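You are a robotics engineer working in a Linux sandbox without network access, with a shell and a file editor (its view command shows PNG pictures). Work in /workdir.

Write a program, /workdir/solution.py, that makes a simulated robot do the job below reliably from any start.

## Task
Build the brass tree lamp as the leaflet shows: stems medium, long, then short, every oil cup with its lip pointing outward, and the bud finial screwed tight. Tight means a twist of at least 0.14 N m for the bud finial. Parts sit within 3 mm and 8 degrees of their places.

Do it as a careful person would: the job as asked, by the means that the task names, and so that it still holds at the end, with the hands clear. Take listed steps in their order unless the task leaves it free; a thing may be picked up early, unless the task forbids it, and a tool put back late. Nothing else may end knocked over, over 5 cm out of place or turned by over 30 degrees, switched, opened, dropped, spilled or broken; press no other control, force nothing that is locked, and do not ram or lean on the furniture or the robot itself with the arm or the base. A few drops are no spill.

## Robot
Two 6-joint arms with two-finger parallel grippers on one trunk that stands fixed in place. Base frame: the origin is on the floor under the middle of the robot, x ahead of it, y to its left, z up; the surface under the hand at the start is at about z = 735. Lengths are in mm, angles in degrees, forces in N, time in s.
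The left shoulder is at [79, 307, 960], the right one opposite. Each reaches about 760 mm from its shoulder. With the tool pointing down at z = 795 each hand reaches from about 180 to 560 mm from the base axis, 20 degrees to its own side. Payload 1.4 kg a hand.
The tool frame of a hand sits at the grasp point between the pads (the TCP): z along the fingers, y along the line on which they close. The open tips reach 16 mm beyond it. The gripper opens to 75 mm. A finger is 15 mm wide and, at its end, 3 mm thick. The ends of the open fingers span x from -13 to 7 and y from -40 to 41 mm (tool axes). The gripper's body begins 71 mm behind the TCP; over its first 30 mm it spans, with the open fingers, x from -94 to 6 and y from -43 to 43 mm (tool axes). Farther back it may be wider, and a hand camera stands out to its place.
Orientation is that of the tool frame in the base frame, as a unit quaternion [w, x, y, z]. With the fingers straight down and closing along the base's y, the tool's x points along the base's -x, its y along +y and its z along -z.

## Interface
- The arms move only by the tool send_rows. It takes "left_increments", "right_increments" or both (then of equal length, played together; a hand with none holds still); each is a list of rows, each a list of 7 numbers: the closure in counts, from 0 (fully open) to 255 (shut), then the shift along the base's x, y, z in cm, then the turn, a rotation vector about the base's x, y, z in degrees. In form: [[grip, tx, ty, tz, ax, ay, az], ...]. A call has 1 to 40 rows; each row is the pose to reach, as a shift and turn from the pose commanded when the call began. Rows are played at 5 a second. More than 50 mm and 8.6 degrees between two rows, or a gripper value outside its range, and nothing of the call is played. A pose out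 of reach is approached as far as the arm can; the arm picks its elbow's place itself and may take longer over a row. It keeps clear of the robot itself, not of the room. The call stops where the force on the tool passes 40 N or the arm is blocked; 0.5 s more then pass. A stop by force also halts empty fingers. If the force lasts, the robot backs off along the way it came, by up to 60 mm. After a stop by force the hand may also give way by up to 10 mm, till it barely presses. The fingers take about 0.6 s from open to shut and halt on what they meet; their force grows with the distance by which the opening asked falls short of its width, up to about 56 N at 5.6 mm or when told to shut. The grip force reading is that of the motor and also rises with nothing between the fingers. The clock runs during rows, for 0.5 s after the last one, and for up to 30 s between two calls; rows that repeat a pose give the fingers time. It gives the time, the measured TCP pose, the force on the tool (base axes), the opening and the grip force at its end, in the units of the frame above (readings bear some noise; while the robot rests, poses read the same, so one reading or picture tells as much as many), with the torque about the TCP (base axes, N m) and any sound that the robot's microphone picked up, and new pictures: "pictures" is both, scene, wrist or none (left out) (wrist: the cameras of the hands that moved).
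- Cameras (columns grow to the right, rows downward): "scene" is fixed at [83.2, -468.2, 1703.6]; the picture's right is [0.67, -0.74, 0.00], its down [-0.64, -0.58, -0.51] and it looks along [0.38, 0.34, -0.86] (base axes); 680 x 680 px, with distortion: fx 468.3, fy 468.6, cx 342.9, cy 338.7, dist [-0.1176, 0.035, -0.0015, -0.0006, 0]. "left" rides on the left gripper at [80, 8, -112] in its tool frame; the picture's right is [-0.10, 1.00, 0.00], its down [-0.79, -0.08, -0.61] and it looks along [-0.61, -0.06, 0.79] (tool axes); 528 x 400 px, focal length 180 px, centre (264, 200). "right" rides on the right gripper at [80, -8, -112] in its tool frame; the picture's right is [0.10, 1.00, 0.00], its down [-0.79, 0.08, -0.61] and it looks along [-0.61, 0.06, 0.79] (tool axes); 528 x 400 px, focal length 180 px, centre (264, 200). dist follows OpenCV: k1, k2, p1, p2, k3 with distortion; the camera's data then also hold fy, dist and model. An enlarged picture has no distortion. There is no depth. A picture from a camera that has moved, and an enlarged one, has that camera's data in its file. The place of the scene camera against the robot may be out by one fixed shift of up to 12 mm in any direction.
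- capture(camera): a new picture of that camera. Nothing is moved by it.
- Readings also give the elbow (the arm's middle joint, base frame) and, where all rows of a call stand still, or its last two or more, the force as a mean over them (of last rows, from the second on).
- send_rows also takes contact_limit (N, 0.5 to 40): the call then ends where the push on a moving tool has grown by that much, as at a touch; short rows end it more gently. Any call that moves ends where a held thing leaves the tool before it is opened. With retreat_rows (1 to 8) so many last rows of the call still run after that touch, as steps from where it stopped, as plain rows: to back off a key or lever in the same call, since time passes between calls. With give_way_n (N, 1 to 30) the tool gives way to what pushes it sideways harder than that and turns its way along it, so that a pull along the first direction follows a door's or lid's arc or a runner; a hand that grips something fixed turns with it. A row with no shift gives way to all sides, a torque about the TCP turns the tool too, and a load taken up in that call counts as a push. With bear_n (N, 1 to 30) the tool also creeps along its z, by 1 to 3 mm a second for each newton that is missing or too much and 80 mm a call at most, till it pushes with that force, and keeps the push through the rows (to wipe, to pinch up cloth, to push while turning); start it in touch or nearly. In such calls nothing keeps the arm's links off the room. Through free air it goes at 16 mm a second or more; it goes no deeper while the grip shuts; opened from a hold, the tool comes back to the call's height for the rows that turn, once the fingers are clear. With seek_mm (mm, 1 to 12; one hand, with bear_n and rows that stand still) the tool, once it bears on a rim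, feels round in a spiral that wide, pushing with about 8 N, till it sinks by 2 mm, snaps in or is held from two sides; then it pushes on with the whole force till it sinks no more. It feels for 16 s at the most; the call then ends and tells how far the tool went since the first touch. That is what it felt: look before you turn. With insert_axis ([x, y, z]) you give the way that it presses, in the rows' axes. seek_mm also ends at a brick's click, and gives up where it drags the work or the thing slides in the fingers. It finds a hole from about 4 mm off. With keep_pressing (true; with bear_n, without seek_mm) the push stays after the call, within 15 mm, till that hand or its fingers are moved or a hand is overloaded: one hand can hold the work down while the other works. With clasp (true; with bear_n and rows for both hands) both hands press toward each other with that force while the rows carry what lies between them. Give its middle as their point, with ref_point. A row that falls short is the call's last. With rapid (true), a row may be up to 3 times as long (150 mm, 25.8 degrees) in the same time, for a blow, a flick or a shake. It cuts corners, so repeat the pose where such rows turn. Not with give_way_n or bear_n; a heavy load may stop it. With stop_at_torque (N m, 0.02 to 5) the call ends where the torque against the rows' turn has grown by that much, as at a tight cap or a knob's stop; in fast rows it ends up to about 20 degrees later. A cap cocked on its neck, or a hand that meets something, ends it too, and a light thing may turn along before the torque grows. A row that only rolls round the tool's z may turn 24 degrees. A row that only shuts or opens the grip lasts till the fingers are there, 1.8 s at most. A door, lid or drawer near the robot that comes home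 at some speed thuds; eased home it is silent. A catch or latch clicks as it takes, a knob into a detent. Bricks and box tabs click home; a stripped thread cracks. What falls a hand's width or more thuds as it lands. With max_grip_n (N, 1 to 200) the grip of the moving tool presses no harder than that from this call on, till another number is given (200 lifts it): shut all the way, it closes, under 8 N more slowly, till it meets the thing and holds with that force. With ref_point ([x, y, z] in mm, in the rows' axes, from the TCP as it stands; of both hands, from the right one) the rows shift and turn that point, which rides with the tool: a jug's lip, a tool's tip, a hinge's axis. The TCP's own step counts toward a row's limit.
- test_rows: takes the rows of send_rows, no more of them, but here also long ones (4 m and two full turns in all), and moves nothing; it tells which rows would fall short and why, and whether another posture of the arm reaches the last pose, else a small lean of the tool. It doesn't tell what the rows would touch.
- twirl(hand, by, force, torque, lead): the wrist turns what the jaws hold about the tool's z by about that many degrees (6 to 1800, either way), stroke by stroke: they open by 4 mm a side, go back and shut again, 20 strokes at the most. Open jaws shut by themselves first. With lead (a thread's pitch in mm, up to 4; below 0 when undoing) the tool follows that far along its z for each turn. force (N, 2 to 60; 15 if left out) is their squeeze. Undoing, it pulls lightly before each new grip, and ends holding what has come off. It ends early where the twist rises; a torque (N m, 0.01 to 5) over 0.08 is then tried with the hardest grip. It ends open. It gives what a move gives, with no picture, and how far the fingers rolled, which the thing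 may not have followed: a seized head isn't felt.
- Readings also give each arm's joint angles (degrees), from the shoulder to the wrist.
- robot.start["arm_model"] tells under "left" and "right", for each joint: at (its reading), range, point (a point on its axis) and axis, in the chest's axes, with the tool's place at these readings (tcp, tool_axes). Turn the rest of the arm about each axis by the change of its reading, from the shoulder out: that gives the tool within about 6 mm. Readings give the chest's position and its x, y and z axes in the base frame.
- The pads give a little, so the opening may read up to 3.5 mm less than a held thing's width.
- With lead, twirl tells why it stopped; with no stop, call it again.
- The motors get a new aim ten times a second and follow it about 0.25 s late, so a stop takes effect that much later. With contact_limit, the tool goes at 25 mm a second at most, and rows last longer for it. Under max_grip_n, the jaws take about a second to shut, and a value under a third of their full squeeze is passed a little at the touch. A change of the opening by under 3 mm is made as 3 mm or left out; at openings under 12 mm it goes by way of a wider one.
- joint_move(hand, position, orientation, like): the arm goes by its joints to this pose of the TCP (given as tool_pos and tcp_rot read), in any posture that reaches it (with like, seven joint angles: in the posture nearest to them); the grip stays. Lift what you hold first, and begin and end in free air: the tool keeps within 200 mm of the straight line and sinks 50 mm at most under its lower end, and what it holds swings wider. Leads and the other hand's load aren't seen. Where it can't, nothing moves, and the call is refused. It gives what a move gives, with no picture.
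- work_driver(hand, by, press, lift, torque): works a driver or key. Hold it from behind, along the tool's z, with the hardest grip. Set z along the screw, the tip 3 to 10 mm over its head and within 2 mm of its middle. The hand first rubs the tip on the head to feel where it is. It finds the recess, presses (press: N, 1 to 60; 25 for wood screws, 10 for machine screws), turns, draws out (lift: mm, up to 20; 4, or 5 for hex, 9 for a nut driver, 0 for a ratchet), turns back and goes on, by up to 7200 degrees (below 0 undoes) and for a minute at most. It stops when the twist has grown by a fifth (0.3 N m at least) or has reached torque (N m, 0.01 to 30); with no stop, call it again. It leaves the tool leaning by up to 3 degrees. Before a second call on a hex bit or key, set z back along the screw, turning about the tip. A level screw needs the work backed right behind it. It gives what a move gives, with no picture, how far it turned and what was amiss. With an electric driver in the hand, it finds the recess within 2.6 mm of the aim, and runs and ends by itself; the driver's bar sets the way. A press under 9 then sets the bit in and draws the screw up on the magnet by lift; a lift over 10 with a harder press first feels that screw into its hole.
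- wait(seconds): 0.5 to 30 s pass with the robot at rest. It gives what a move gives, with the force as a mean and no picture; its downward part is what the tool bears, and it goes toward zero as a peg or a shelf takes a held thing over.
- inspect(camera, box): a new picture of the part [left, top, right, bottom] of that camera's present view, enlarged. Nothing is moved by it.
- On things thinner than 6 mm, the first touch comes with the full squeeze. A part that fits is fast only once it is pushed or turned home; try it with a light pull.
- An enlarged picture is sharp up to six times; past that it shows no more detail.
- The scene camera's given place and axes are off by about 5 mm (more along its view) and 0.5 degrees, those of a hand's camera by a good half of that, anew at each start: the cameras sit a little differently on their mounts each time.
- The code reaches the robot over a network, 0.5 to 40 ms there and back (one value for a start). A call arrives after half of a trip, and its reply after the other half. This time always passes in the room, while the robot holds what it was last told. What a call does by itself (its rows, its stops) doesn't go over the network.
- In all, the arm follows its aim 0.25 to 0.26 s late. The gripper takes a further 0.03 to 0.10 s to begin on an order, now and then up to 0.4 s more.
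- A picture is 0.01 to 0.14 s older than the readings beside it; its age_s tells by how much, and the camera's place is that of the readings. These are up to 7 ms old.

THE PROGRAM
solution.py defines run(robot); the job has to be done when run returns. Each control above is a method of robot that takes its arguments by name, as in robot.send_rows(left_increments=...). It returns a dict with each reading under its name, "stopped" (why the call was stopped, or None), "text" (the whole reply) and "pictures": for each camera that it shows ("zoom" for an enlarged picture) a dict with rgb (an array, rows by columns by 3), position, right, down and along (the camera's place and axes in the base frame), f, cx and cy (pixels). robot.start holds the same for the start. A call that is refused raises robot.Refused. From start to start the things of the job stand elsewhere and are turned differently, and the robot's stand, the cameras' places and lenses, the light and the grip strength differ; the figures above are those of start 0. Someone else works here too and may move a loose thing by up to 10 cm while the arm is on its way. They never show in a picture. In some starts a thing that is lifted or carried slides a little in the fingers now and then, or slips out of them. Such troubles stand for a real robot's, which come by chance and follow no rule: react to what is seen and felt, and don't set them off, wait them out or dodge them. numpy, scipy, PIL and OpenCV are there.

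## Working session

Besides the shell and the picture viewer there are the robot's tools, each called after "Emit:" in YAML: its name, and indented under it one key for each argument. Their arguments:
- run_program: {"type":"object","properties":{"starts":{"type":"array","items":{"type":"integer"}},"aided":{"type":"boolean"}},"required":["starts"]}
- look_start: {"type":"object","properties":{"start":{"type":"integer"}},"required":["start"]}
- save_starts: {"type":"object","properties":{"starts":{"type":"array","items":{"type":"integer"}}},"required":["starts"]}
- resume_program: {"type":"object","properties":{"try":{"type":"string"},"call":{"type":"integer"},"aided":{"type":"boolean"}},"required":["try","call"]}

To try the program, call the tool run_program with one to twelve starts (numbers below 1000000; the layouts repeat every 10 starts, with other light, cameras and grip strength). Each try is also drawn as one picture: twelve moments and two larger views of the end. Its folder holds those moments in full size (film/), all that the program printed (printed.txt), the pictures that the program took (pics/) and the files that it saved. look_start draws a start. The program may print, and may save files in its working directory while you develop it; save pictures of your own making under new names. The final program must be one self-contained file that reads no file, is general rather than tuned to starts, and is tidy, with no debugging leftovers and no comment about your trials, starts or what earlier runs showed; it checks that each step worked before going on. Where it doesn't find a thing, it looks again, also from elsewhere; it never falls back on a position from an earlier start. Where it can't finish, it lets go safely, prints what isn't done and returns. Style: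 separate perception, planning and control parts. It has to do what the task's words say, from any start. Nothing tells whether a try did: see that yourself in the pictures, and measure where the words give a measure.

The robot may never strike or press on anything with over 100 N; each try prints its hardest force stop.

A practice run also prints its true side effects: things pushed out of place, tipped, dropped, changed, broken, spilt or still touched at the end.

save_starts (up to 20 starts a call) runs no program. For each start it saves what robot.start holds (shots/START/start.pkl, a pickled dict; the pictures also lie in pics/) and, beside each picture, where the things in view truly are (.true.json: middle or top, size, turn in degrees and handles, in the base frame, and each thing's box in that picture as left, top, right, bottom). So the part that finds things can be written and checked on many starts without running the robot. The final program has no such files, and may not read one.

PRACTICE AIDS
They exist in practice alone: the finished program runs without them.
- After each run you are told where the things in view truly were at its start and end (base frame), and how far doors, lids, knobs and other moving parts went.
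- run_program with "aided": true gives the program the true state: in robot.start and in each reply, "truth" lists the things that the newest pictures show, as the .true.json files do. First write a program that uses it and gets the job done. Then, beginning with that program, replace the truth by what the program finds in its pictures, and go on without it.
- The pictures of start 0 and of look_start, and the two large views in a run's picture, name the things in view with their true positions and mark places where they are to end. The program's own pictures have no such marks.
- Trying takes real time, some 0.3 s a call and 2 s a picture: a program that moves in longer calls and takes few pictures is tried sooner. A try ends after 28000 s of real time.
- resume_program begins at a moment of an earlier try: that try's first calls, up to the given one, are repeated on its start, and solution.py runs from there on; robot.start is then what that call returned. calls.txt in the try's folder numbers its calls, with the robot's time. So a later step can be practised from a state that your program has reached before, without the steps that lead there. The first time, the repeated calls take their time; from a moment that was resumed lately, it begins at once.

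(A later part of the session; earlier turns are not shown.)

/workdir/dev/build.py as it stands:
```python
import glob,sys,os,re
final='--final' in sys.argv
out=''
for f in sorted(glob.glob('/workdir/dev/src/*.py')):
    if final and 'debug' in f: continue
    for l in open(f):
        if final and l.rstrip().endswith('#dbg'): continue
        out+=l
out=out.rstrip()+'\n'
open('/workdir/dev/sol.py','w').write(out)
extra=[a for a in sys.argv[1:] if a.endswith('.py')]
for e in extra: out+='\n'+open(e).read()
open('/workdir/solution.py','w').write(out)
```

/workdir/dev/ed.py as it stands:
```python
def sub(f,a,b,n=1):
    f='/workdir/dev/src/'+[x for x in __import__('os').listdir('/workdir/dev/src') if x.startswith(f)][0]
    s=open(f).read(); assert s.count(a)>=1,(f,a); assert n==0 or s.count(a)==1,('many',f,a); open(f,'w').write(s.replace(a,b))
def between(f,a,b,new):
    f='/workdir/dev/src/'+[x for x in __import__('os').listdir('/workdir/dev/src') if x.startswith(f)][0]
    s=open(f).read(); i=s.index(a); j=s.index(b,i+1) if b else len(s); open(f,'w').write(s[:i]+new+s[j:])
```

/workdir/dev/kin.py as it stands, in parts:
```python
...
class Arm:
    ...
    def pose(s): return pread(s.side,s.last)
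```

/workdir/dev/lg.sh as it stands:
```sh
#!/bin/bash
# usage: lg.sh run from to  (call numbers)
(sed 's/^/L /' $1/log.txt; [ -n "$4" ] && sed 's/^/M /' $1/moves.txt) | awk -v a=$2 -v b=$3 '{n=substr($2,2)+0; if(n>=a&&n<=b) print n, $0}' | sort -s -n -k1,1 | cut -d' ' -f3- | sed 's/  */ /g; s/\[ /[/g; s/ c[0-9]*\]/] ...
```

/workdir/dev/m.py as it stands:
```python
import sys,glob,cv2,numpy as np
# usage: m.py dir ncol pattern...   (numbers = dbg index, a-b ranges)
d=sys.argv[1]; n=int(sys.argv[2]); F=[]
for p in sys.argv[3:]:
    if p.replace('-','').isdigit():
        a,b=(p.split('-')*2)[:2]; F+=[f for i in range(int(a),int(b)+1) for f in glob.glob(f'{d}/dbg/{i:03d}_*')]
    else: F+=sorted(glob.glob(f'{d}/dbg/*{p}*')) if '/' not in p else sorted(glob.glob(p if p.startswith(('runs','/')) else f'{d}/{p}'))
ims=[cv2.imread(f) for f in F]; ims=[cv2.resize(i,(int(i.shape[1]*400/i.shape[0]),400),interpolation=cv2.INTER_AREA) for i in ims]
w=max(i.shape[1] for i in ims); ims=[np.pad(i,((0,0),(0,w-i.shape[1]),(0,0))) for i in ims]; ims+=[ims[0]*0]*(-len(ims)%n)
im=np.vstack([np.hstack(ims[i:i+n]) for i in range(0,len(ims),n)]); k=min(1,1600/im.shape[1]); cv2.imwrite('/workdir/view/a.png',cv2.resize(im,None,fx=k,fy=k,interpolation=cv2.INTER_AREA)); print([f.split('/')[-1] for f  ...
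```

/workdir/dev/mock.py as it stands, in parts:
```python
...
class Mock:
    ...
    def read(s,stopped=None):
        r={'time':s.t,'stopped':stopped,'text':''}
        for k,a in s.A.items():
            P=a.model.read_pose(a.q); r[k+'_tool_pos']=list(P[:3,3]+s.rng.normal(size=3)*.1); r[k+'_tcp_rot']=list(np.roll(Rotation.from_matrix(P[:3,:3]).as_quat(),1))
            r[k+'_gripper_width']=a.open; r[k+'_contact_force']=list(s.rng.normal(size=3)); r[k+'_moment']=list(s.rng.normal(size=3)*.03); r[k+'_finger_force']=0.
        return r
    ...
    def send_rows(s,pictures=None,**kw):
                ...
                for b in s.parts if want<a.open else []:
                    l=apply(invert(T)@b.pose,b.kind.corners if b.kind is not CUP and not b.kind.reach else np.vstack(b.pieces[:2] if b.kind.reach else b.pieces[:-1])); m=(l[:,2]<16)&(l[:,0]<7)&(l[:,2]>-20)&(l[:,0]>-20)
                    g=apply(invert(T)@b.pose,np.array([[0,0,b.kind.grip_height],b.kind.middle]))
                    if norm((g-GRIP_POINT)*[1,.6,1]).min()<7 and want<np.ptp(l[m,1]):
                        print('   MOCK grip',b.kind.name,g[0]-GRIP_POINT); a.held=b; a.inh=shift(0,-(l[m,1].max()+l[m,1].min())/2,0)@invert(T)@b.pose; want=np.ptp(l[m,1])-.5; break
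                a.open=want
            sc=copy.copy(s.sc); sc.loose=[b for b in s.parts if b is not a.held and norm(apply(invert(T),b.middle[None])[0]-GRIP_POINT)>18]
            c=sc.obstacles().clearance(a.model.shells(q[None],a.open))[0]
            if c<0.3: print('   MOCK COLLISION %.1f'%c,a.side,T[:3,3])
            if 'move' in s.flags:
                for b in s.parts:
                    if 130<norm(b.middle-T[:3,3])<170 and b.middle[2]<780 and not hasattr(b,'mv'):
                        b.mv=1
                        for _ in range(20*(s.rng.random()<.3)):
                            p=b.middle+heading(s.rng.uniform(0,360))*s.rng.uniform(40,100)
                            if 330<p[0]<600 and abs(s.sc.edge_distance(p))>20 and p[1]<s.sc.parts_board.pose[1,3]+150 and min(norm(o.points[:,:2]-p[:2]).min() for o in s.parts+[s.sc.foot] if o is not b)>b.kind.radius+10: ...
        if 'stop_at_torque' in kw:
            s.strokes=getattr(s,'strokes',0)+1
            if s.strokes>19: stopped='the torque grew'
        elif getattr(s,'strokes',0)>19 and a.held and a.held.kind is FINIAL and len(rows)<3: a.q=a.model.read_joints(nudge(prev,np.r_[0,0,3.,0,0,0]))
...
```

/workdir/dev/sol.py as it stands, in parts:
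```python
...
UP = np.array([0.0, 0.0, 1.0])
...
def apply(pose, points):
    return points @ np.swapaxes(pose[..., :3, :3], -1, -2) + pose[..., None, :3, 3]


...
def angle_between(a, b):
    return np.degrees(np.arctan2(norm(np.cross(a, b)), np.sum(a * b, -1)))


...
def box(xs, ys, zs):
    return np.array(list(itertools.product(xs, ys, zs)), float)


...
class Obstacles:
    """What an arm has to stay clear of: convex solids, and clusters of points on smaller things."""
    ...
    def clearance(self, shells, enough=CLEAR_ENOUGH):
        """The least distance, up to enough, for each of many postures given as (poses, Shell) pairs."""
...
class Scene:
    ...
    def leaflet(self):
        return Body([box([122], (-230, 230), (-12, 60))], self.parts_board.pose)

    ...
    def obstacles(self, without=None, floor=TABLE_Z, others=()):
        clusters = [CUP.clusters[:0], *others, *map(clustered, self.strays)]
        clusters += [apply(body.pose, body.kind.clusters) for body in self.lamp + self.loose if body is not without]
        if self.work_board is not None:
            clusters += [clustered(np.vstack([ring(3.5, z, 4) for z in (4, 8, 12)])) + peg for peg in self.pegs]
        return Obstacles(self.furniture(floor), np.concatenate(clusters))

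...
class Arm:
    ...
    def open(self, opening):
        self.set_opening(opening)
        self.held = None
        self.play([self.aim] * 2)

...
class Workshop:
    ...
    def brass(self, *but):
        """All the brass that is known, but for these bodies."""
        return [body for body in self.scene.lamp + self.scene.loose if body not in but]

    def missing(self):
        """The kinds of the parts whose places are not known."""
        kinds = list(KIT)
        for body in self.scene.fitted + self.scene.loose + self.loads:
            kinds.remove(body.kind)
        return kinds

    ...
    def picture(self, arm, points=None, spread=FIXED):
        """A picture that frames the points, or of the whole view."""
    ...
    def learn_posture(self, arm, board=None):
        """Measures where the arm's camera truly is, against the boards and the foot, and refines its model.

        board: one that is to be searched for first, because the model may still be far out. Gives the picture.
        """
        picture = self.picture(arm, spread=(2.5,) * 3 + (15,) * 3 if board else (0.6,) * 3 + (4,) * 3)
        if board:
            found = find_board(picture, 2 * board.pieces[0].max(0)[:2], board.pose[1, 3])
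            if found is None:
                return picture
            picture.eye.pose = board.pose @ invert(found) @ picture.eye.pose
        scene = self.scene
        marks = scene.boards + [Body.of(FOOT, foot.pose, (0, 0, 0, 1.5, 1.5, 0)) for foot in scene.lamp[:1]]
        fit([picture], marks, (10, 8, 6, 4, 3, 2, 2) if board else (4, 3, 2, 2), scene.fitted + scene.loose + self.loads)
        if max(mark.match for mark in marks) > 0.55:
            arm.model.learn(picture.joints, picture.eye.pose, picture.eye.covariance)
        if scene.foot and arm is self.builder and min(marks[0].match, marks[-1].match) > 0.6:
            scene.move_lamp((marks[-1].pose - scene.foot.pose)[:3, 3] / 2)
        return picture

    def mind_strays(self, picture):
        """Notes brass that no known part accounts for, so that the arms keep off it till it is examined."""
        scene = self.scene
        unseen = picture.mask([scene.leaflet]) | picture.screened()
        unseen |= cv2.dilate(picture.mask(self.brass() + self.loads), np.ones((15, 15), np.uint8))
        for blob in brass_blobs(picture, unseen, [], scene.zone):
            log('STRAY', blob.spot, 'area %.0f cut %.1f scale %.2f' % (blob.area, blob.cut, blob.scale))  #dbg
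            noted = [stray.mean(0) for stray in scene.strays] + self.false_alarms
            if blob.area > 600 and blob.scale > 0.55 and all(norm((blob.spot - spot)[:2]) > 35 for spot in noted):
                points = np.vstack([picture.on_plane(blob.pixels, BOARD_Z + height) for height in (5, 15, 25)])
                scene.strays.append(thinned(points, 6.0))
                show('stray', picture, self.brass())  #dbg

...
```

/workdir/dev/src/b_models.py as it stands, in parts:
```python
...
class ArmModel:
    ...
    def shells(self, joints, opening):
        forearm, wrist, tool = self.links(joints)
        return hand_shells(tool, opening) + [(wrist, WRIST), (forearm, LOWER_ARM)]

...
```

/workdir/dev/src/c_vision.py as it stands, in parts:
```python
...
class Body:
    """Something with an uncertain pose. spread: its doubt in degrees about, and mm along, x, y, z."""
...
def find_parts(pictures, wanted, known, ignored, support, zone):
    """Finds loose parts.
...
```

```bash
cd /workdir && grep -A3 -B3 -m3 COLL /tmp/m0.txt | cut -c1-110; grep -B3 -m1 COLL /tmp/m5.txt | cut -c1-110; grep COLL /tmp/m5.txt | cut -c1-100 | awk 'NR%4==1'; grep "MOVE" /tmp/mock5/log.txt | tail -9 | cut -c1-150
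```

```text
   MOCK grip oil cup [-0.31  0.2   1.31]
   MOCK in socket [-0.31  0.07 -1.04 -0.92  0.17 -1.31]
   MOCK grip oil cup [ 1.27 -0.16 -1.24]
   MOCK COLLISION 0.0 left [397.94  38.79 772.75]
   MOCK COLLISION -0.3 left [397.8   38.94 772.44]
   MOCK set down oil cup [396.88  38.37 759.  ] fall -0.1
   MOCK COLLISION -1.3 left [397.8   38.94 772.44]
   MOCK COLLISION -1.3 left [397.8   38.94 772.44]
   MOCK grip oil cup [-0.13  0.18  0.76]
   MOCK in socket [ 0.3   0.03 -0.03  0.23  0.35 -0.33]
   MOCK COLLISION -1.0 left [291.05 266.61 929.64]
   MOCK COLLISION -1.0 left [291.05 266.61 929.64]
   MOCK COLLISION -9.7 left [280.25   8.54 778.07]
   MOCK COLLISION -10.9 left [280.53   8.33 768.42]
   MOCK COLLISION -11.0 left [280.51   8.19 766.91]
[499 558s c75] MOVE oil cup(304,4 t0) r c3 a=24 wp=24 az=70 -> goal
[528 592s c78] MOVE oil cup(607,377 t0) l c21 a=-32 wp=32 az=-113 -> (304,4 t0)
[550 618s c79] MOVE oil cup(303,3 t0) r c5 a=24 wp=24 az=70 -> goal
[581 653s c82] MOVE oil cup(386,305 t55) l c33 a=-16 wp=39 az=-46 -> (304,4 t0)
[604 678s c84] MOVE oil cup(305,5 t0) r c4 a=24 wp=24 az=90 -> goal
[633 711s c86] MOVE short stem(630,-483 t92) r c21 a=135 wp=43 az=28 -> (412,-468 t0)
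[648 724s c87] MOVE short stem(563,-423 t90) r c23 a=135 wp=45 az=30 -> (412,-468 t0)
[670 745s c88] MOVE short stem(413,-467 t180) r c8 a=-129 wp=51 az=-35 -> goal
[703 774s c90] MOVE bud finial(292,-615 t88) r c10 a=90 wp=2 az=38 -> goal
```

```bash
cd /workdir && python3 - <<'E'
s=open('dev/mock.py').read()
s=s.replace("if c<0.3: print('   MOCK COLLISION %.1f'%c,a.side,T[:3,3])","""if c<0.3:
                sh=a.model.shells(q[None],a.open); ob=sc.obstacles()
                who=[('solid%d'%i,k) for i,so in enumerate(ob.solids) for k in range(len(sh)) if Obstacles([so],ob.clusters[:0]).clearance([sh[k]])[0]<.3]+[(b.kind.name,k) for b in sc.loose+[sc.foot] for k in range(len(sh)) if Obstacles([],apply(b.pose,b.kind.clusters)).clearance([sh[k]])[0]<.3]
                print('   MOCK COLLISION %.1f'%c,a.side,T[:3,3],'z',T[:3,2],who)""")
open('dev/mock.py','w').write(s)
E
timeout 500 python3 dev/mock.py 5 2 move > /tmp/m5.txt 2>&1; grep COLL /tmp/m5.txt | cut -c1-140 | awk 'NR%3==1'; dev/lg.sh /tmp/mock5 581 604
```

```text
   MOCK COLLISION -1.0 left [291.05 266.61 929.64] z [ 0.51  0.01 -0.86] [('solid3', 1)]
   MOCK COLLISION -8.0 left [280.67   8.75 780.93] z [ 0.31  0.21 -0.93] [('solid1', 4)]
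   MOCK COLLISION -11.2 left [279.98   8.32 773.86] z [ 0.32  0.21 -0.92] [('solid1', 4)]
   MOCK COLLISION -10.8 left [280.67   8.34 767.06] z [ 0.33  0.21 -0.92] [('solid1', 4)]
   MOCK COLLISION -11.0 left [280.51   8.19 766.91] z [ 0.33  0.21 -0.92] [('solid1', 4)]
   MOCK COLLISION -8.4 left [280.37   8.18 790.04] z [ 0.33  0.21 -0.92] [('solid1', 4)]
[581 653s] CHECK oil cup 0.85 0.96 [0.33 0.87 0.55 -0.49 -0.19 0.81] base [-0.46 -0.6 -0.34 1.12 -0.4 -0.66]
[581 653s] ==== CKPT setting a cup on the three-armed crown
[581 653s] MOVE oil cup(386,305 t55) l c33 a=-16 wp=39 az=-46 -> (304,4 t0)
[584 657s] look oil cup 0.97 [4.24 -0.79 3.35 0.77 0.88 -2.47]
[586 658s] look oil cup 0.97 [-2.68 -0.84 -0.53 -0.1 -0.5 0.71]
[589 662s] gripped oil cup width 42.9 of 41.0 [-0.08 -0.04 0.08 0.15 0.55 0.16]
[591 664s] in hand oil cup 0.88 [2.39 -4.12 -0.37 -1.2 -1.29 0.14] width 42.9
[597 672s] in hand oil cup 0.88 [0.6 -0.93 0.05 -0.35 -0.24 0.] width 42.9
[600 676s] down F [-1.29 -0.16 0.46] M [0.03 -0.02 -0.04] lag [0.15 -0.18 -0.02 0.54 0.7 -0.13]
[604 678s] look oil cup 0.96 [0.17 -0.03 -0.44 0.92 0.92 0.72]
[604 678s] MOVE oil cup(305,5 t0) r c4 a=24 wp=24 az=90 -> goal
```

Emit:
run_program:
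  starts: [22,25,29,21]
  aided: true

```text
start 22: the program ran to its end; ended at 513 s after 385 calls; force stops 0; side effects: none; picture: runs/017_start22/film.png
truly, at the start (base frame, mm): medium lamp stem middle [627.0, -308.0, 757.0], turned -52.0 degrees; four-armed crown middle [520.0, 90.0, 759.0], turned -90.0 degrees; brass oil cup middle [356.0, 339.0, 747.0], turned 55.0 degrees; brass oil cup middle [445.0, 304.0, 760.0], turned 176.0 degrees; brass oil cup middle [561.0, 310.0, 760.0], turned 110.0 degrees; brass oil cup middle [390.0, 46.0, 760.0], turned -81.0 degrees; long lamp stem middle [493.0, -492.0, 777.0], turned -43.0 degrees; three-armed crown middle [369.0, -536.0, 759.0], turned 159.0 degrees; brass oil cup middle [414.0, 219.0, 760.0], turned -80.0 degrees; brass oil cup middle [486.0, 225.0, 760.0], turned -110.0 degrees; brass oil cup middle [563.0, 222.0, 760.0], turned -30.0 degrees; short lamp stem middle [641.0, -552.0, 751.0], turned -99.0 degrees; bud finial middle [668.0, -220.0, 748.0], turned -67.0 degrees; green school t-shirt middle [423.0, 511.0, 769.0], its own corners (two of the hem, then the upper outer ends) [[436.0, 478.0, 745.0], [440.0, 504.0, 740.0], [508.0, 569.0, 740.0], [321.0, 484.0, 740.0]], the middle of its top edge [405.0, 555.0, 741.0], 22% lying open; washing basket middle [420.0, 505.0, 780.0], turned 0.0 degrees; lamp foot middle [478.0, -310.0, 863.0], turned -90.0 degrees
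truly, at the end (base frame, mm): medium lamp stem middle [477.0, -310.0, 809.0], turned -6.0 degrees; four-armed crown middle [478.0, -310.0, 843.0], turned -180.0 degrees; brass oil cup middle [356.0, 339.0, 747.0], turned 55.0 degrees; brass oil cup middle [445.0, 304.0, 760.0], turned 176.0 degrees; brass oil cup middle [561.0, 310.0, 760.0], turned 110.0 degrees; brass oil cup middle [537.0, -250.0, 848.0], turned 46.0 degrees; long lamp stem middle [493.0, -492.0, 777.0], turned -43.0 degrees; three-armed crown middle [369.0, -536.0, 759.0], turned 160.0 degrees; brass oil cup middle [417.0, -251.0, 848.0], turned 134.0 degrees; brass oil cup middle [486.0, 225.0, 760.0], turned -110.0 degrees; brass oil cup middle [539.0, -371.0, 848.0], turned -46.0 degrees; short lamp stem middle [641.0, -552.0, 751.0], turned -99.0 degrees; bud finial middle [396.0, -111.0, 748.0], turned -147.0 degrees; green school t-shirt middle [423.0, 511.0, 769.0], its own corners (two of the hem, then the upper outer ends) [[436.0, 478.0, 745.0], [440.0, 504.0, 740.0], [508.0, 569.0, 740.0], [321.0, 484.0, 740.0]], the middle of its top edge [405.0, 555.0, 741.0], 22% lying open; washing basket middle [420.0, 505.0, 780.0], turned 0.0 degrees; lamp foot middle [478.0, -310.0, 863.0], turned -90.0 degrees
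Setback in setting a cup on the four-armed crown: cannot reshape array of size 0 into shape (0)
Setback in setting a cup on the four-armed crown: cannot reshape array of size 0 into shape (0)
Setback in setting a cup on the four-armed crown: cannot reshape array of size 0 into shape (0)
Setback in setting a cup on the four-armed crown: cannot reshape array of size 0 into shape (0)
Setback in setting a cup on the four-armed crown: cannot reshape array of size 0 into shape (0)
Setback in setting a cup on the four-armed crown: cannot reshape array of size 0 into shape (0)
Setback in setting a cup on the four-armed crown: cannot reshape array of size 0 into shape (0)
Setback in setting a cup on the four-armed crown: cannot reshape array of size 0 into shape (0)
Setback in setting a cup on the four-armed crown: cannot reshape array of size 0 into shape (0)
Setback in setting a cup on the four-armed crown: cannot reshape array of size 0 into shape (0)
Setback in setting a cup on the four-armed crown: cannot reshape array of size 0 into shape (0)
Not done: setting a cup on the four-armed crown; fitting the long stem; fitting the three-armed crown; setting a cup on the three-armed crown; fitting the short stem; fitting the bud finial; tightening the finial; checking the cups

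start 25: the program ran to its end; ended at 945 s after 688 calls; force stops 0; side effects: none; picture: runs/017_start25/film.png
truly, at the start (base frame, mm): medium lamp stem middle [624.0, -253.0, 757.0], turned 11.0 degrees; four-armed crown middle [520.0, 190.0, 759.0], turned -90.0 degrees; brass oil cup middle [416.0, 410.0, 760.0], turned 60.0 degrees; brass oil cup middle [487.0, 416.0, 760.0], turned 100.0 degrees; brass oil cup middle [561.0, 410.0, 760.0], turned 110.0 degrees; brass oil cup middle [385.0, 154.0, 760.0], turned 43.0 degrees; long lamp stem middle [343.0, -342.0, 750.0], turned -89.0 degrees; three-armed crown middle [482.0, -438.0, 759.0], turned 121.0 degrees; brass oil cup middle [352.0, 319.0, 747.0], turned -95.0 degrees; brass oil cup middle [459.0, 307.0, 760.0], turned 160.0 degrees; brass oil cup middle [563.0, 322.0, 760.0], turned -30.0 degrees; short lamp stem middle [640.0, -457.0, 751.0], turned -78.0 degrees; bud finial middle [586.0, -154.0, 760.0], turned 170.0 degrees; lamp parts board middle [488.0, 280.0, 741.0], turned -90.0 degrees; lamp foot middle [478.0, -210.0, 863.0], turned -90.0 degrees; leaflet middle [668.0, 270.0, 882.0], turned -90.0 degrees
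truly, at the end (base frame, mm): medium lamp stem middle [477.0, -210.0, 809.0], turned -5.0 degrees; four-armed crown middle [477.0, -210.0, 843.0], turned -180.0 degrees; brass oil cup middle [416.0, -272.0, 848.0], turned -135.0 degrees; brass oil cup middle [539.0, -209.0, 932.0], turned -2.0 degrees; brass oil cup middle [447.0, -264.0, 932.0], turned -120.0 degrees; brass oil cup middle [538.0, -150.0, 848.0], turned 42.0 degrees; long lamp stem middle [477.0, -210.0, 885.0], turned -80.0 degrees; three-armed crown middle [470.0, -222.0, 927.0], turned 151.0 degrees; brass oil cup middle [446.0, -157.0, 932.0], turned 120.0 degrees; brass oil cup middle [418.0, -150.0, 848.0], turned 134.0 degrees; brass oil cup middle [537.0, -270.0, 848.0], turned -47.0 degrees; short lamp stem middle [640.0, -457.0, 751.0], turned -78.0 degrees; bud finial middle [318.0, 17.0, 748.0], turned -177.0 degrees; lamp parts board middle [488.0, 280.0, 741.0], turned -90.0 degrees; green school t-shirt middle [423.0, 611.0, 769.0], its own corners (two of the hem, then the upper outer ends) [[436.0, 578.0, 745.0], [440.0, 604.0, 740.0], [508.0, 669.0, 740.0], [321.0, 584.0, 740.0]], the middle of its top edge [405.0, 655.0, 741.0], 22% lying open; washing basket middle [420.0, 605.0, 780.0], turned 0.0 degrees
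Setback in fitting the short stem: cannot reshape array of size 0 into shape (0)
Setback in fitting the short stem: cannot reshape array of size 0 into shape (0)
Setback in fitting the short stem: cannot reshape array of size 0 into shape (0)
Setback in fitting the short stem: cannot reshape array of size 0 into shape (0)
Setback in fitting the short stem: cannot reshape array of size 0 into shape (0)
Setback in fitting the short stem: cannot reshape array of size 0 into shape (0)
Setback in fitting the short stem: cannot reshape array of size 0 into shape (0)
Setback in fitting the short stem: cannot reshape array of size 0 into shape (0)
Setback in fitting the short stem: cannot reshape array of size 0 into shape (0)
Setback in fitting the short stem: cannot reshape array of size 0 into shape (0)
Setback in fitting the short stem: cannot reshape array of size 0 into shape (0)
Not done: fitting the short stem; fitting the bud finial; tightening the finial; checking the cups

start 29: the program ran to its end; ended at 548 s after 472 calls; force stops 0; side effects: none; picture: runs/017_start29/film.png
truly, at the start (base frame, mm): medium lamp stem middle [592.0, -255.0, 769.0], turned 125.0 degrees; four-armed crown middle [520.0, 140.0, 759.0], turned -90.0 degrees; brass oil cup middle [416.0, 360.0, 760.0], turned 60.0 degrees; brass oil cup middle [487.0, 366.0, 760.0], turned 100.0 degrees; brass oil cup middle [561.0, 360.0, 760.0], turned 110.0 degrees; brass oil cup middle [391.0, 161.0, 760.0], turned -54.0 degrees; long lamp stem middle [563.0, -398.0, 777.0], turned -7.0 degrees; three-armed crown middle [413.0, -466.0, 759.0], turned 105.0 degrees; brass oil cup middle [351.0, 256.0, 747.0], turned -110.0 degrees; brass oil cup middle [486.0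, 275.0, 760.0], turned -110.0 degrees; brass oil cup middle [563.0, 272.0, 760.0], turned -30.0 degrees; short lamp stem middle [594.0, -514.0, 761.0], turned -29.0 degrees; bud finial middle [655.0, -313.0, 748.0], turned 156.0 degrees; lamp foot middle [478.0, -260.0, 863.0], turned -90.0 degrees; lamp parts board middle [488.0, 230.0, 741.0], turned -90.0 degrees; lamp work board middle [488.0, -330.0, 747.0], turned -90.0 degrees
truly, at the end (base frame, mm): medium lamp stem middle [477.0, -260.0, 809.0], turned -172.0 degrees; four-armed crown middle [478.0, -260.0, 843.0], turned 178.0 degrees; brass oil cup middle [416.0, 360.0, 760.0], turned 60.0 degrees; brass oil cup middle [487.0, 366.0, 760.0], turned 100.0 degrees; brass oil cup middle [561.0, 360.0, 760.0], turned 110.0 degrees; brass oil cup middle [542.0, -202.0, 848.0], turned 41.0 degrees; long lamp stem middle [563.0, -398.0, 777.0], turned -7.0 degrees; three-armed crown middle [413.0, -466.0, 759.0], turned 105.0 degrees; brass oil cup middle [351.0, 256.0, 747.0], turned -110.0 degrees; brass oil cup middle [420.0, -198.0, 848.0], turned 132.0 degrees; brass oil cup middle [536.0, -322.0, 848.0], turned -49.0 degrees; short lamp stem middle [594.0, -514.0, 761.0], turned -29.0 degrees; bud finial middle [381.0, -34.0, 748.0], turned 36.0 degrees; green school t-shirt middle [423.0, 561.0, 769.0], its own corners (two of the hem, then the upper outer ends) [[436.0, 528.0, 745.0], [440.0, 554.0, 740.0], [508.0, 619.0, 740.0], [321.0, 534.0, 740.0]], the middle of its top edge [405.0, 605.0, 741.0], 22% lying open; washing basket middle [420.0, 555.0, 780.0], turned 0.0 degrees; lamp foot middle [478.0, -260.0, 863.0], turned -90.0 degrees
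Setback in fitting the four-armed crown: the bud finial needs another grasp
Setback in fitting the four-armed crown: the bud finial needs another grasp
Setback in setting a cup on the four-armed crown: the oil cup does not go into its place
Setback in setting a cup on the four-armed crown: cannot reshape array of size 0 into shape (0)
Setback in setting a cup on the four-armed crown: cannot reshape array of size 0 into shape (0)
Setback in setting a cup on the four-armed crown: cannot reshape array of size 0 into shape (0)
Setback in setting a cup on the four-armed crown: cannot reshape array of size 0 into shape (0)
Setback in setting a cup on the four-armed crown: cannot reshape array of size 0 into shape (0)
Setback in setting a cup on the four-armed crown: cannot reshape array of size 0 into shape (0)
Setback in setting a cup on the four-armed crown: cannot reshape array of size 0 into shape (0)
Setback in setting a cup on the four-armed crown: cannot reshape array of size 0 into shape (0)
Setback in setting a cup on the four-armed crown: cannot reshape array of size 0 into shape (0)
Setback in setting a cup on the four-armed crown: cannot reshape array of size 0 into shape (0)
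Setback in setting a cup on the four-armed crown: cannot reshape array of size 0 into shape (0)
Not done: setting a cup on the four-armed crown; fitting the long stem; fitting the three-armed crown; setting a cup on the three-armed crown; fitting the short stem; fitting the bud finial; tightening the finial; checking the cups

start 21: the program ran to its end; ended at 240 s after 182 calls; force stops 0; side effects: none; picture: runs/017_start21/film.png
truly, at the start (base frame, mm): medium lamp stem middle [626.0, -260.0, 757.0], turned 176.0 degrees; four-armed crown middle [499.0, 242.0, 759.0], turned -90.0 degrees; brass oil cup middle [396.0, 462.0, 760.0], turned 60.0 degrees; brass oil cup middle [467.0, 468.0, 760.0], turned 100.0 degrees; brass oil cup middle [541.0, 463.0, 760.0], turned 110.0 degrees; brass oil cup middle [378.0, 207.0, 760.0], turned 30.0 degrees; long lamp stem middle [516.0, -315.0, 777.0], turned 2.0 degrees; three-armed crown middle [405.0, -378.0, 759.0], turned -77.0 degrees; brass oil cup middle [381.0, 315.0, 760.0], turned 158.0 degrees; brass oil cup middle [378.0, 381.0, 760.0], turned 0.0 degrees; brass oil cup middle [542.0, 374.0, 760.0], turned -30.0 degrees; short lamp stem middle [558.0, -461.0, 751.0], turned -176.0 degrees; bud finial middle [588.0, -143.0, 760.0], turned -126.0 degrees; washing basket middle [420.0, 655.0, 780.0], turned 0.0 degrees; green school t-shirt middle [423.0, 661.0, 769.0], its own corners (two of the hem, then the upper outer ends) [[436.0, 628.0, 745.0], [440.0, 654.0, 740.0], [508.0, 719.0, 740.0], [321.0, 634.0, 740.0]], the middle of its top edge [405.0, 705.0, 741.0], 22% lying open; lamp parts board middle [467.0, 332.0, 741.0], turned -90.0 degrees
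truly, at the end (base frame, mm): medium lamp stem middle [477.0, -160.0, 809.0], turned 176.0 degrees; four-armed crown middle [499.0, 242.0, 759.0], turned -90.0 degrees; brass oil cup middle [396.0, 462.0, 760.0], turned 60.0 degrees; brass oil cup middle [467.0, 468.0, 760.0], turned 100.0 degrees; brass oil cup middle [541.0, 463.0, 760.0], turned 110.0 degrees; brass oil cup middle [378.0, 207.0, 760.0], turned 30.0 degrees; long lamp stem middle [516.0, -315.0, 777.0], turned 2.0 degrees; three-armed crown middle [405.0, -378.0, 759.0], turned -77.0 degrees; brass oil cup middle [381.0, 315.0, 760.0], turned 158.0 degrees; brass oil cup middle [378.0, 381.0, 760.0], turned 0.0 degrees; brass oil cup middle [542.0, 374.0, 760.0], turned -30.0 degrees; short lamp stem middle [558.0, -461.0, 751.0], turned -176.0 degrees; bud finial middle [585.0, -141.0, 760.0], turned 150.0 degrees; lamp parts board middle [467.0, 332.0, 741.0], turned -90.0 degrees; leaflet middle [662.0, 307.0, 882.0], turned -90.0 degrees; lamp work board middle [488.0, -230.0, 747.0], turned -90.0 degrees
Setback in fitting the four-armed crown: cannot reshape array of size 0 into shape (0)
Setback in fitting the four-armed crown: cannot reshape array of size 0 into shape (0)
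Setback in fitting the four-armed crown: cannot reshape array of size 0 into shape (0)
Setback in fitting the four-armed crown: cannot reshape array of size 0 into shape (0)
Setback in fitting the four-armed crown: cannot reshape array of size 0 into shape (0)
Setback in fitting the four-armed crown: cannot reshape array of size 0 into shape (0)
Setback in fitting the four-armed crown: cannot reshape array of size 0 into shape (0)
Setback in fitting the four-armed crown: cannot reshape array of size 0 into shape (0)
Setback in fitting the four-armed crown: cannot reshape array of size 0 into shape (0)
Setback in fitting the four-armed crown: cannot reshape array of size 0 into shape (0)
Setback in fitting the four-armed crown: cannot reshape array of size 0 into shape (0)
Not done: fitting the four-armed crown; setting a cup on the four-armed crown; fitting the long stem; fitting the three-armed crown; setting a cup on the three-armed crown; fitting the short stem; fitting the bud finial; tightening the finial; checking the cups
```

```bash
cd /workdir; grep -m1 -A22 "SETBACK cannot" runs/017_start21/log.txt | cut -c1-160; for s in 21 22 25 29; do echo == $s; grep "STRAY" runs/017_start$s/log.txt | cut -c1-100 | head -20; done
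```

```text
[120 170s c33] SETBACK cannot reshape array of size 0 into shape (0) Traceback (most recent call last):
  File "solution.py", line 2353, in build
    self.shop.examine_strays()
    ~~~~~~~~~~~~~~~~~~~~~~~~^^
  File "solution.py", line 1710, in examine_strays
    if not self.examine(spot, 150):
           ~~~~~~~~~~~~^^^^^^^^^^^
  File "solution.py", line 1797, in examine
    return self.identify(pictures)
           ~~~~~~~~~~~~~^^^^^^^^^^
  File "solution.py", line 1770, in identify
    found = find_parts(pictures, self.missing(), self.brass() + self.loads, [scene.leaflet], scene.support, scene.zone)
  File "solution.py", line 2420, in find_parts
    F=_find(pictures,wanted,known,*a)
  File "solution.py", line 875, in find_parts
    matches = np.array([[body.match if body else 0 for body in row] for row in options]).reshape(-1, len(wanted))
ValueError: cannot reshape array of size 0 into shape (0)

[120 170s c33] ==== CKPT fitting the four-armed crown
[122 173s c33]   fit learn_posture [0.93 0.   0.  ] [ 0.24  0.05  0.23 -0.45  2.09 -0.11]
[125 176s c33]   fit learn_posture [0.79 0.   0.71] [-0.05 -0.01 -0.12  0.57  2.86 -2.99]
[126 176s c33] SETBACK cannot reshape array of size 0 into shape (0) Traceback (most recent call last):
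  File "solution.py", line 2353, in build
== 21
[86 130s c31] STRAY [ 527.98 -597.83  755.  ] area 815 cut 0.0 scale 0.63
== 22
[133 188s c41] STRAY [ 706.25 -193.38  755.  ] area 761 cut 0.0 scale 0.48
[133 188s c41] STRAY [641.78 -52.66 755.  ] area 413 cut 5.7 scale 0.46
[209 280s c48] STRAY [732.07 126.87 755.  ] area 489 cut 4.6 scale 0.51
[209 280s c48] STRAY [713.83 -91.48 755.  ] area 479 cut 13.9 scale 0.39
[263 341s c52] STRAY [711.1  143.02 755.  ] area 621 cut 4.6 scale 0.62
[263 341s c52] STRAY [697.17 -28.72 755.  ] area 444 cut 9.7 scale 0.44
== 25
[73 125s c36] STRAY [636.54  57.46 755.  ] area 362 cut 5.5 scale 0.46
[110 169s c37] STRAY [626.6   52.83 755.  ] area 798 cut 5.2 scale 0.41
[145 210s c39] STRAY [699.65 127.56 755.  ] area 5617 cut 4.8 scale 0.39
[527 652s c65] STRAY [674.01 123.31 755.  ] area 413 cut 7.0 scale 0.61
[572 702s c68] STRAY [650.52 254.53 755.  ] area 587 cut 6.7 scale 0.70
[572 702s c68] STRAY [627.73  -3.81 755.  ] area 1647 cut 4.8 scale 0.58
== 29
[284 360s c58] STRAY [673.28 192.86 755.  ] area 447 cut 4.6 scale 0.50
[341 426s c62] STRAY [635.72 119.36 755.  ] area 3699 cut 10.5 scale 0.94
[341 426s c62] STRAY [627.7  206.53 755.  ] area 2631 cut 9.2 scale 0.78
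```

```bash
cd /workdir && python3 dev/m.py runs/017_start21 2 "runs/017_start2[1259]/dbg/*stray*"
```

```text
['045_86_stray.jpg', '126_263_stray.jpg', '264_572_stray.jpg', '192_341_stray.jpg', '193_341_stray.jpg']
```

View /workdir/view/a.png

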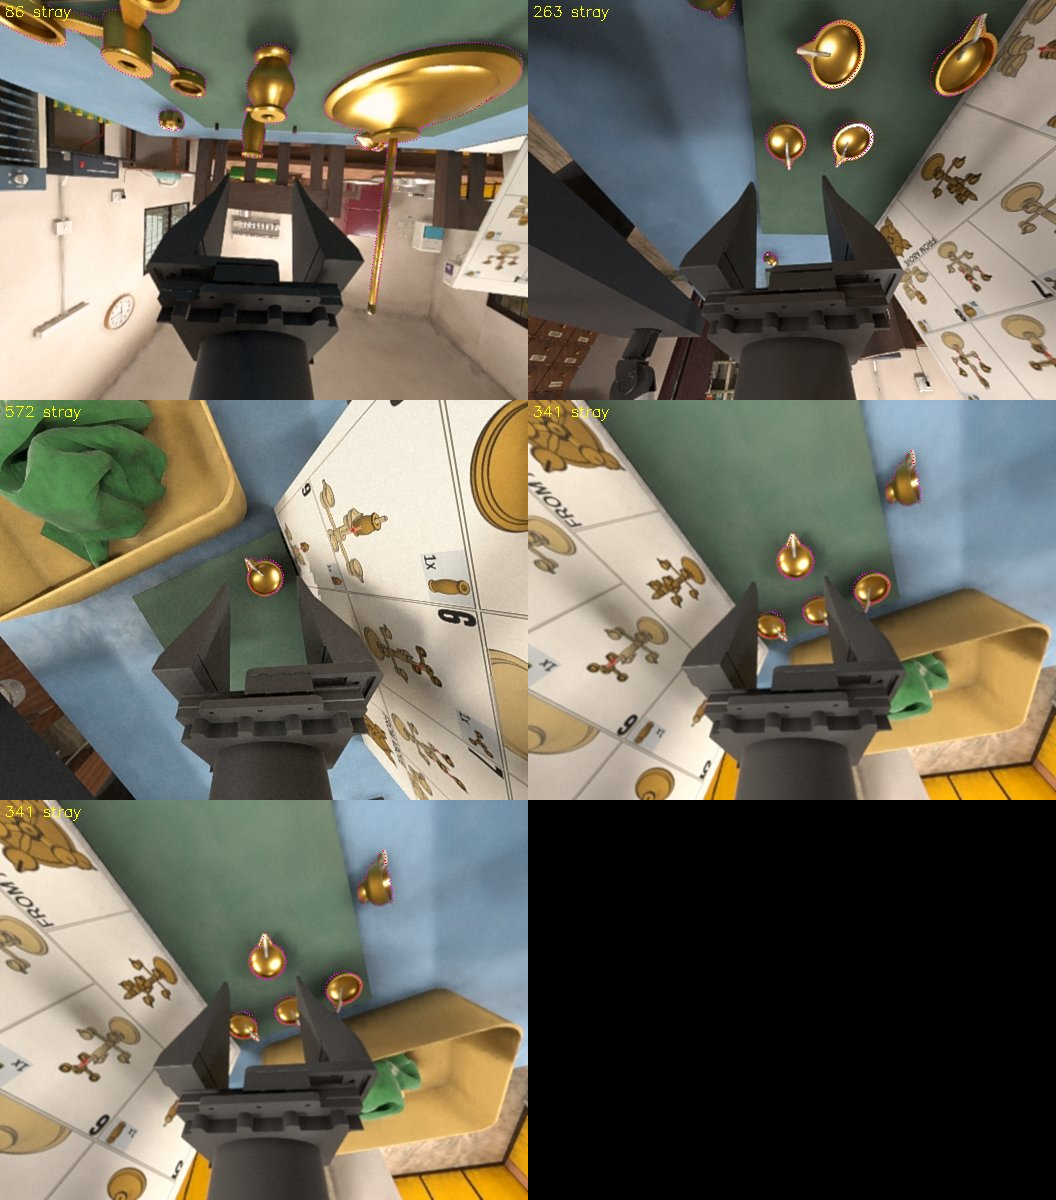

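```bash
cd /workdir/dev && cat > e4.py <<'E'
from ed import *
sub('d_','return Body([box([122], (-230, 230), (-12, 60))], self.parts_board.pose)','''return Body([np.vstack([box([x], (-235, 235), [z]) for x, z in ((122, -12), (122, 40), (235, 290))])],
                    self.parts_board.pose)''')
sub('f_','''            if blob.area > 600 and blob.scale > 0.55 and all(''','''            steep = angle_between(picture.eye.pose[:3, 3] - blob.spot, UP) < 62
            if steep and blob.area > 600 and blob.scale > 0.55 and all(''')
sub('f_','''        scene = self.scene
        found = find_parts(pictures, self.missing(), self.brass() + self.loads, [scene.leaflet], scene.support, scene.zone)
''','''        scene, wanted = self.scene, self.missing()
        if not wanted:
            return []
        found = find_parts(pictures, wanted, self.brass() + self.loads, [scene.leaflet], scene.support, scene.zone)
''')
E
python3 e4.py; cd ..; python3 dev/build.py; grep -n "SETBACK\|CKPT" runs/017_start29/log.txt | cut -c1-110 | head -24; dev/lg.sh runs/017_start29 100 175 | cut -c1-150
```

```text
1:[0 0s c1] ==== CKPT finding the parts
41:[61 100s c38] ==== CKPT fitting the medium stem
65:[103 148s c40] ==== CKPT fitting the four-armed crown
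73:[107 156s c41] SETBACK the bud finial needs another grasp 
74:[107 156s c41] ==== CKPT fitting the four-armed crown
82:[110 158s c42] SETBACK the bud finial needs another grasp 
83:[110 158s c42] ==== CKPT fitting the four-armed crown
113:[164 226s c46] ==== CKPT setting a cup on the four-armed crown
151:[231 295s c51] SETBACK the oil cup does not go into its place 
152:[231 295s c51] ==== CKPT setting a cup on the four-armed crown
159:[247 318s c52] ==== CKPT setting a cup on the four-armed crown
180:[281 355s c56] ==== CKPT setting a cup on the four-armed crown
212:[338 418s c61] ==== CKPT setting a cup on the four-armed crown
251:[404 487s c65] ==== CKPT setting a cup on the four-armed crown
254:[410 495s c66] SETBACK cannot reshape array of size 0 into shape (0) Traceback (most recent call last):
272:[410 495s c66] ==== CKPT setting a cup on the four-armed crown
275:[416 501s c66] SETBACK cannot reshape array of size 0 into shape (0) Traceback (most recent call last):
293:[416 501s c66] ==== CKPT setting a cup on the four-armed crown
296:[422 507s c66] SETBACK cannot reshape array of size 0 into shape (0) Traceback (most recent call last):
314:[422 507s c66] ==== CKPT setting a cup on the four-armed crown
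317:[428 511s c67] SETBACK cannot reshape array of size 0 into shape (0) Traceback (most recent call last):
335:[428 511s c67] ==== CKPT setting a cup on the four-armed crown
338:[434 516s c67] SETBACK cannot reshape array of size 0 into shape (0) Traceback (most recent call last):
356:[434 516s c67] ==== CKPT setting a cup on the four-armed crown
[103 148s] CHECK medium stem 0.90 0.74 [0.09 -0.51 0.23 -0.41 -0.01 -1.57] base [0.12 -0.07 -0.11 -1.36 0.8 1.61]
[103 148s] ==== CKPT fitting the four-armed crown
[104 149s] behind long stem 0.8852227124025701 1.4186754393840562
[104 149s] behind three-armed crown 3.0081613180166036 3.0081613180166036
[104 149s] behind short stem 1.278414550135169 1.278414550135169
[104 149s] behind bud finial 7.799307511793643 14.483670539830978
[104 149s] MOVE bud finial(652,-294 t89) r c27 a=-51 wp=39 az=-11 -> (369,-61 t89)
[107 156s] look bud finial 0.66 [-1.26 -6.35 -0.86 7.25 -1.19 -5.86]
[107 156s] SETBACK the bud finial needs another grasp 
[107 156s] ==== CKPT fitting the four-armed crown
[107 156s] behind long stem 0.8852084981662445 1.4186264863577542
[107 156s] behind three-armed crown 3.008719863111729 3.008719863111729
[107 156s] behind short stem 1.2784355325076637 1.2784355325076637
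[107 156s] behind bud finial 25.813209902673563 inf
[107 156s] MOVE bud finial(659,-295 t95) r c50 a=-57 wp=38 az=-5 -> (369,-61 t95)
[110 158s] look bud finial 0.67 [-0.22 -1.37 -0.76 -1.01 2.78 0.41]
[110 158s] SETBACK the bud finial needs another grasp 
[110 158s] ==== CKPT fitting the four-armed crown
[110 158s] behind long stem 0.8850810766484624 1.418523843790672
[110 158s] behind three-armed crown 3.008967611415497 3.008967611415497
[110 158s] behind short stem 1.278293661141005 1.278293661141005
[110 158s] behind bud finial 29.415657816870905 inf
[110 158s] MOVE bud finial(658,-292 t96) r c59 a=-60 wp=37 az=-6 -> (369,-61 t96)
[113 160s] look bud finial 0.70 [-0.27 -1.1 0.17 0.6 0.19 -0.27]
[115 162s] look bud finial 0.56 [0.89 5.32 2.15 -5.69 0.55 5.08]
[118 167s] gripped bud finial width 26.4 of 27.0 [-0.08 -0.55 -0.1 0.66 0.33 1.61]
[120 169s] in hand bud finial 0.56 [-3.19 1.88 -5.11 1.94 1.88 -0.11] width 26.4
[126 180s] in hand bud finial 0.58 [-0.27 -0.71 -0.45 -0.93 0.19 1.6] width 26.4
[129 184s] down F [0.4 1.9 1.2] M [0.06 0.06 0.] lag [0.04 -0.18 0. -0.4 -0. 0.3]
[133 187s] look bud finial 0.73 [2.64 2.31 -0.18 -0.22 0.4 -1.75]
[133 187s] MOVE four-armed crown(477,144 t0) r c13 a=57 wp=57 az=90 -> goal
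[136 192s] look four-armed crown 0.97 [0.41 0.05 0.46 0.02 2.48 1.49]
[138 194s] look four-armed crown 0.96 [0.28 -0.03 0.03 -0.7 -0.16 -0.59]
[141 199s] gripped four-armed crown width 26.1 of 27.0 [0.02 -0.23 -0.09 0.27 -0.16 -0.21]
[143 201s] in hand four-armed crown 0.85 [0.3 0.25 0.09 -0.66 0.02 -1.81] width 26.1
[145 206s] in hand four-armed crown 0.84 [-0.08 -0.34 0.06 -0.41 0.16 0.17] width 26.1
[149 212s] sight 0.89 0.96 [0.07 0.28 0.03 0.43 -0.07 -0.28]
[149 212s] line up [0.07 -0.1 0.31 1.74 0.48 -4.51] base [-0.03 0.13 0.18 0.83 1.05 0.52]
[152 213s] sight 0.89 0.97 [0.04 -0.05 0.06 -0. -0.08 -0.07]
[152 213s] line up [0.02 0.06 0.14 0.17 -0.47 -1.38] base [-0.09 0.16 0.15 0.67 0.44 -0.94]
[154 216s] inserted 24.9 of 24.9
[154 216s] entered F [0.4 -0.5 -3.4] M [0.01 0.1 -0.01] lag [-0.73 3.45 -0.18 -8.74 -1.24 -11.29]
[159 224s] seated F [4.5 0.6 -2.8] M [-0.05 0.01 0.02] lag [0. 0.16 -0. -0.2 0.1 -0.5]
[164 226s] CHECK four-armed crown 0.91 0.83 [-0.15 0.24 -0.42 -0.74 0.09 -1.13] base [0.11 -0.17 0.1 -2.23 1.45 1.25]
[164 226s] ==== CKPT setting a cup on the four-armed crown
[164 226s] MOVE oil cup(344,159 t0) l c14 a=32 wp=32 az=-49 -> (364,96 t0)
[167 232s] look oil cup 0.93 [-0.13 0.07 -0.4 -1.16 1.13 2.12]
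[169 233s] look oil cup 0.92 [-0. 0.1 1.21 -0.42 0.8 -0.79]
[172 238s] gripped oil cup width 40.5 of 41.0 [0.07 -0.03 -0.03 -0.31 -0.11 0.22]
[174 240s] in hand oil cup 0.90 [1.58 -0.05 2.46 0.46 0.28 -1.03] width 40.5
```

```bash
cd /workdir && dev/lg.sh runs/017_start29 205 250 | cut -c1-160; ls runs/017_start29/dbg | awk -F_ '$2>=105 && $2<=135 || $2>=215 && $2<=247' | tr '\n' ' '
```

```text
[206 280s] sight 0.62 0.89 [0.7 0.38 -0.68 0.2 -0.46 -0.14]
[206 280s] line up [0.95 -0.13 -0.14 0.35 0.51 0.68] base [-0.2 -0.85 0.22 -0.63 3.51 -1.79]
[208 282s] inserted 6.6 of 10.1
[208 282s] entered F [-1.3 0.1 5.5] M [0.05 0.06 0.01] lag [-0.52 0.23 -0.11 -0.83 -1.05 3.37]
[212 284s] sight 0.62 0.90 [0.27 0.13 0.5 0.24 0.13 -0.31]
[212 284s] line up [0.11 0.59 0.56 0.09 0.84 1.11] base [-0.92 -0.31 0.16 -0.88 2.48 -1.14]
[215 285s] sight 0.61 0.91 [0.55 0.41 -0.35 0.73 -0.29 -0.91]
[215 285s] line up [1.06 -0.14 0. 0.24 -0.91 -1.9] base [-0.25 -0.79 0.05 -0.98 1.91 -1.75]
[217 288s] inserted 8.8 of 13.1
[217 288s] entered F [-1.2 0. 6.9] M [0.06 0.09 0.01] lag [-0.14 -0.28 -0.29 0.44 -0.49 5.32]
[221 289s] sight 0.63 0.92 [0.04 1.07 0.42 0.58 0.24 -0.58]
[221 289s] line up [0.96 -1.25 -0.3 1.6 -0.89 -0.12] base [-0.24 -0.68 -0.7 -1.18 2.1 -0.72]
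[224 290s] sight 0.58 0.90 [0.14 0.06 -0.29 0.12 -0.21 -0.14]
[224 290s] line up [0.41 -0.37 -0.35 1.57 -0.62 -0.05] base [-0.23 -0.82 -0.65 -0.51 1.31 -1.52]
[227 291s] sight 0.53 0.89 [0.01 -0.24 -0.34 -0.26 -0.09 0.19]
[227 291s] line up [0.3 -0.1 -0.55 0.06 0.1 -0.96] base [-0.16 -0.96 -0.59 -0.68 1.69 -1.57]
[229 294s] inserted 7.9 of 12.1
[229 294s] entered F [-0.2 -1.2 6.2] M [0.09 0.08 0.03] lag [-0.16 -0.14 0.09 1.11 -0.02 4.51]
[231 295s] SETBACK the oil cup does not go into its place 
[231 295s] ==== CKPT setting a cup on the four-armed crown
[236 304s] in hand oil cup 0.83 [0.69 0.26 0.16 -0.25 0.22 1.58] width 42.3
[239 308s] down F [-1. 1. 2.9] M [-0.02 0.02 -0.06] lag [-0.05 -0.1 0.02 0.3 -0.3 0.9]
[243 311s] look oil cup 0.85 [-0.36 0.12 1.25 5.12 -5.98 4.63]
[246 318s] fit find_foot [0.86]
[247 318s] fit find_foot [0.92]
[247 318s] ==== CKPT setting a cup on the four-armed crown
[247 318s] MOVE oil cup(297,-618 t0) r c5 a=16 wp=16 az=-49 -> goal
[250 324s] look oil cup 0.77 [-0.12 -0.06 0.22 1.24 0.48 -0.08]
056_106_learn_posture.jpg 057_107_sees.jpg 058_107_sees.jpg 059_107_sees.jpg 060_107_sees.jpg 061_107_sees.jpg 062_107_sees.jpg 063_109_learn_posture.jpg 064_110_sees.jpg 065_110_sees.jpg 066_112_learn_posture.jpg 067_113_sees.jpg 068_115_sees.jpg 069_115_sees.jpg 070_115_sees.jpg 071_115_sees.jpg 072_115_sees.jpg 073_115_sees.jpg 074_120_look_in_hand.jpg 075_120_look_in_hand.jpg 076_120_look_in_hand.jpg 077_120_look_in_hand.jpg 078_120_look_in_hand.jpg 079_120_look_in_hand.jpg 080_123_learn_posture.jpg 081_126_look_in_hand.jpg 082_126_look_in_hand.jpg 083_126_look_in_hand.jpg 084_126_look_in_hand.jpg 085_126_look_in_hand.jpg 086_126_look_in_hand.jpg 087_130_down.jpg 088_133_sees.jpg 089_135_learn_posture.jpg 127_215_sight.jpg 128_215_sight.jpg 129_218_entered.jpg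 130_221_sight.jpg 131_221_sight.jpg 132_224_sight.jpg 133_224_sight.jpg 134_227_sight.jpg 135_227_sight.jpg 136_230_entered.jpg 137_233_learn_posture.jpg 138_236_look_in_hand.jpg 139_240_down.jpg 140_243_sees.jpg 141_246_find_foot.jpg 142_247_find_foot.jpg 
```

```bash
cd /workdir && python3 dev/m.py runs/017_start29 3 57 67 68 127-129 132 133 138
```

```text
['057_107_sees.jpg', '067_113_sees.jpg', '068_115_sees.jpg', '127_215_sight.jpg', '128_215_sight.jpg', '129_218_entered.jpg', '132_224_sight.jpg', '133_224_sight.jpg', '138_236_look_in_hand.jpg']
```

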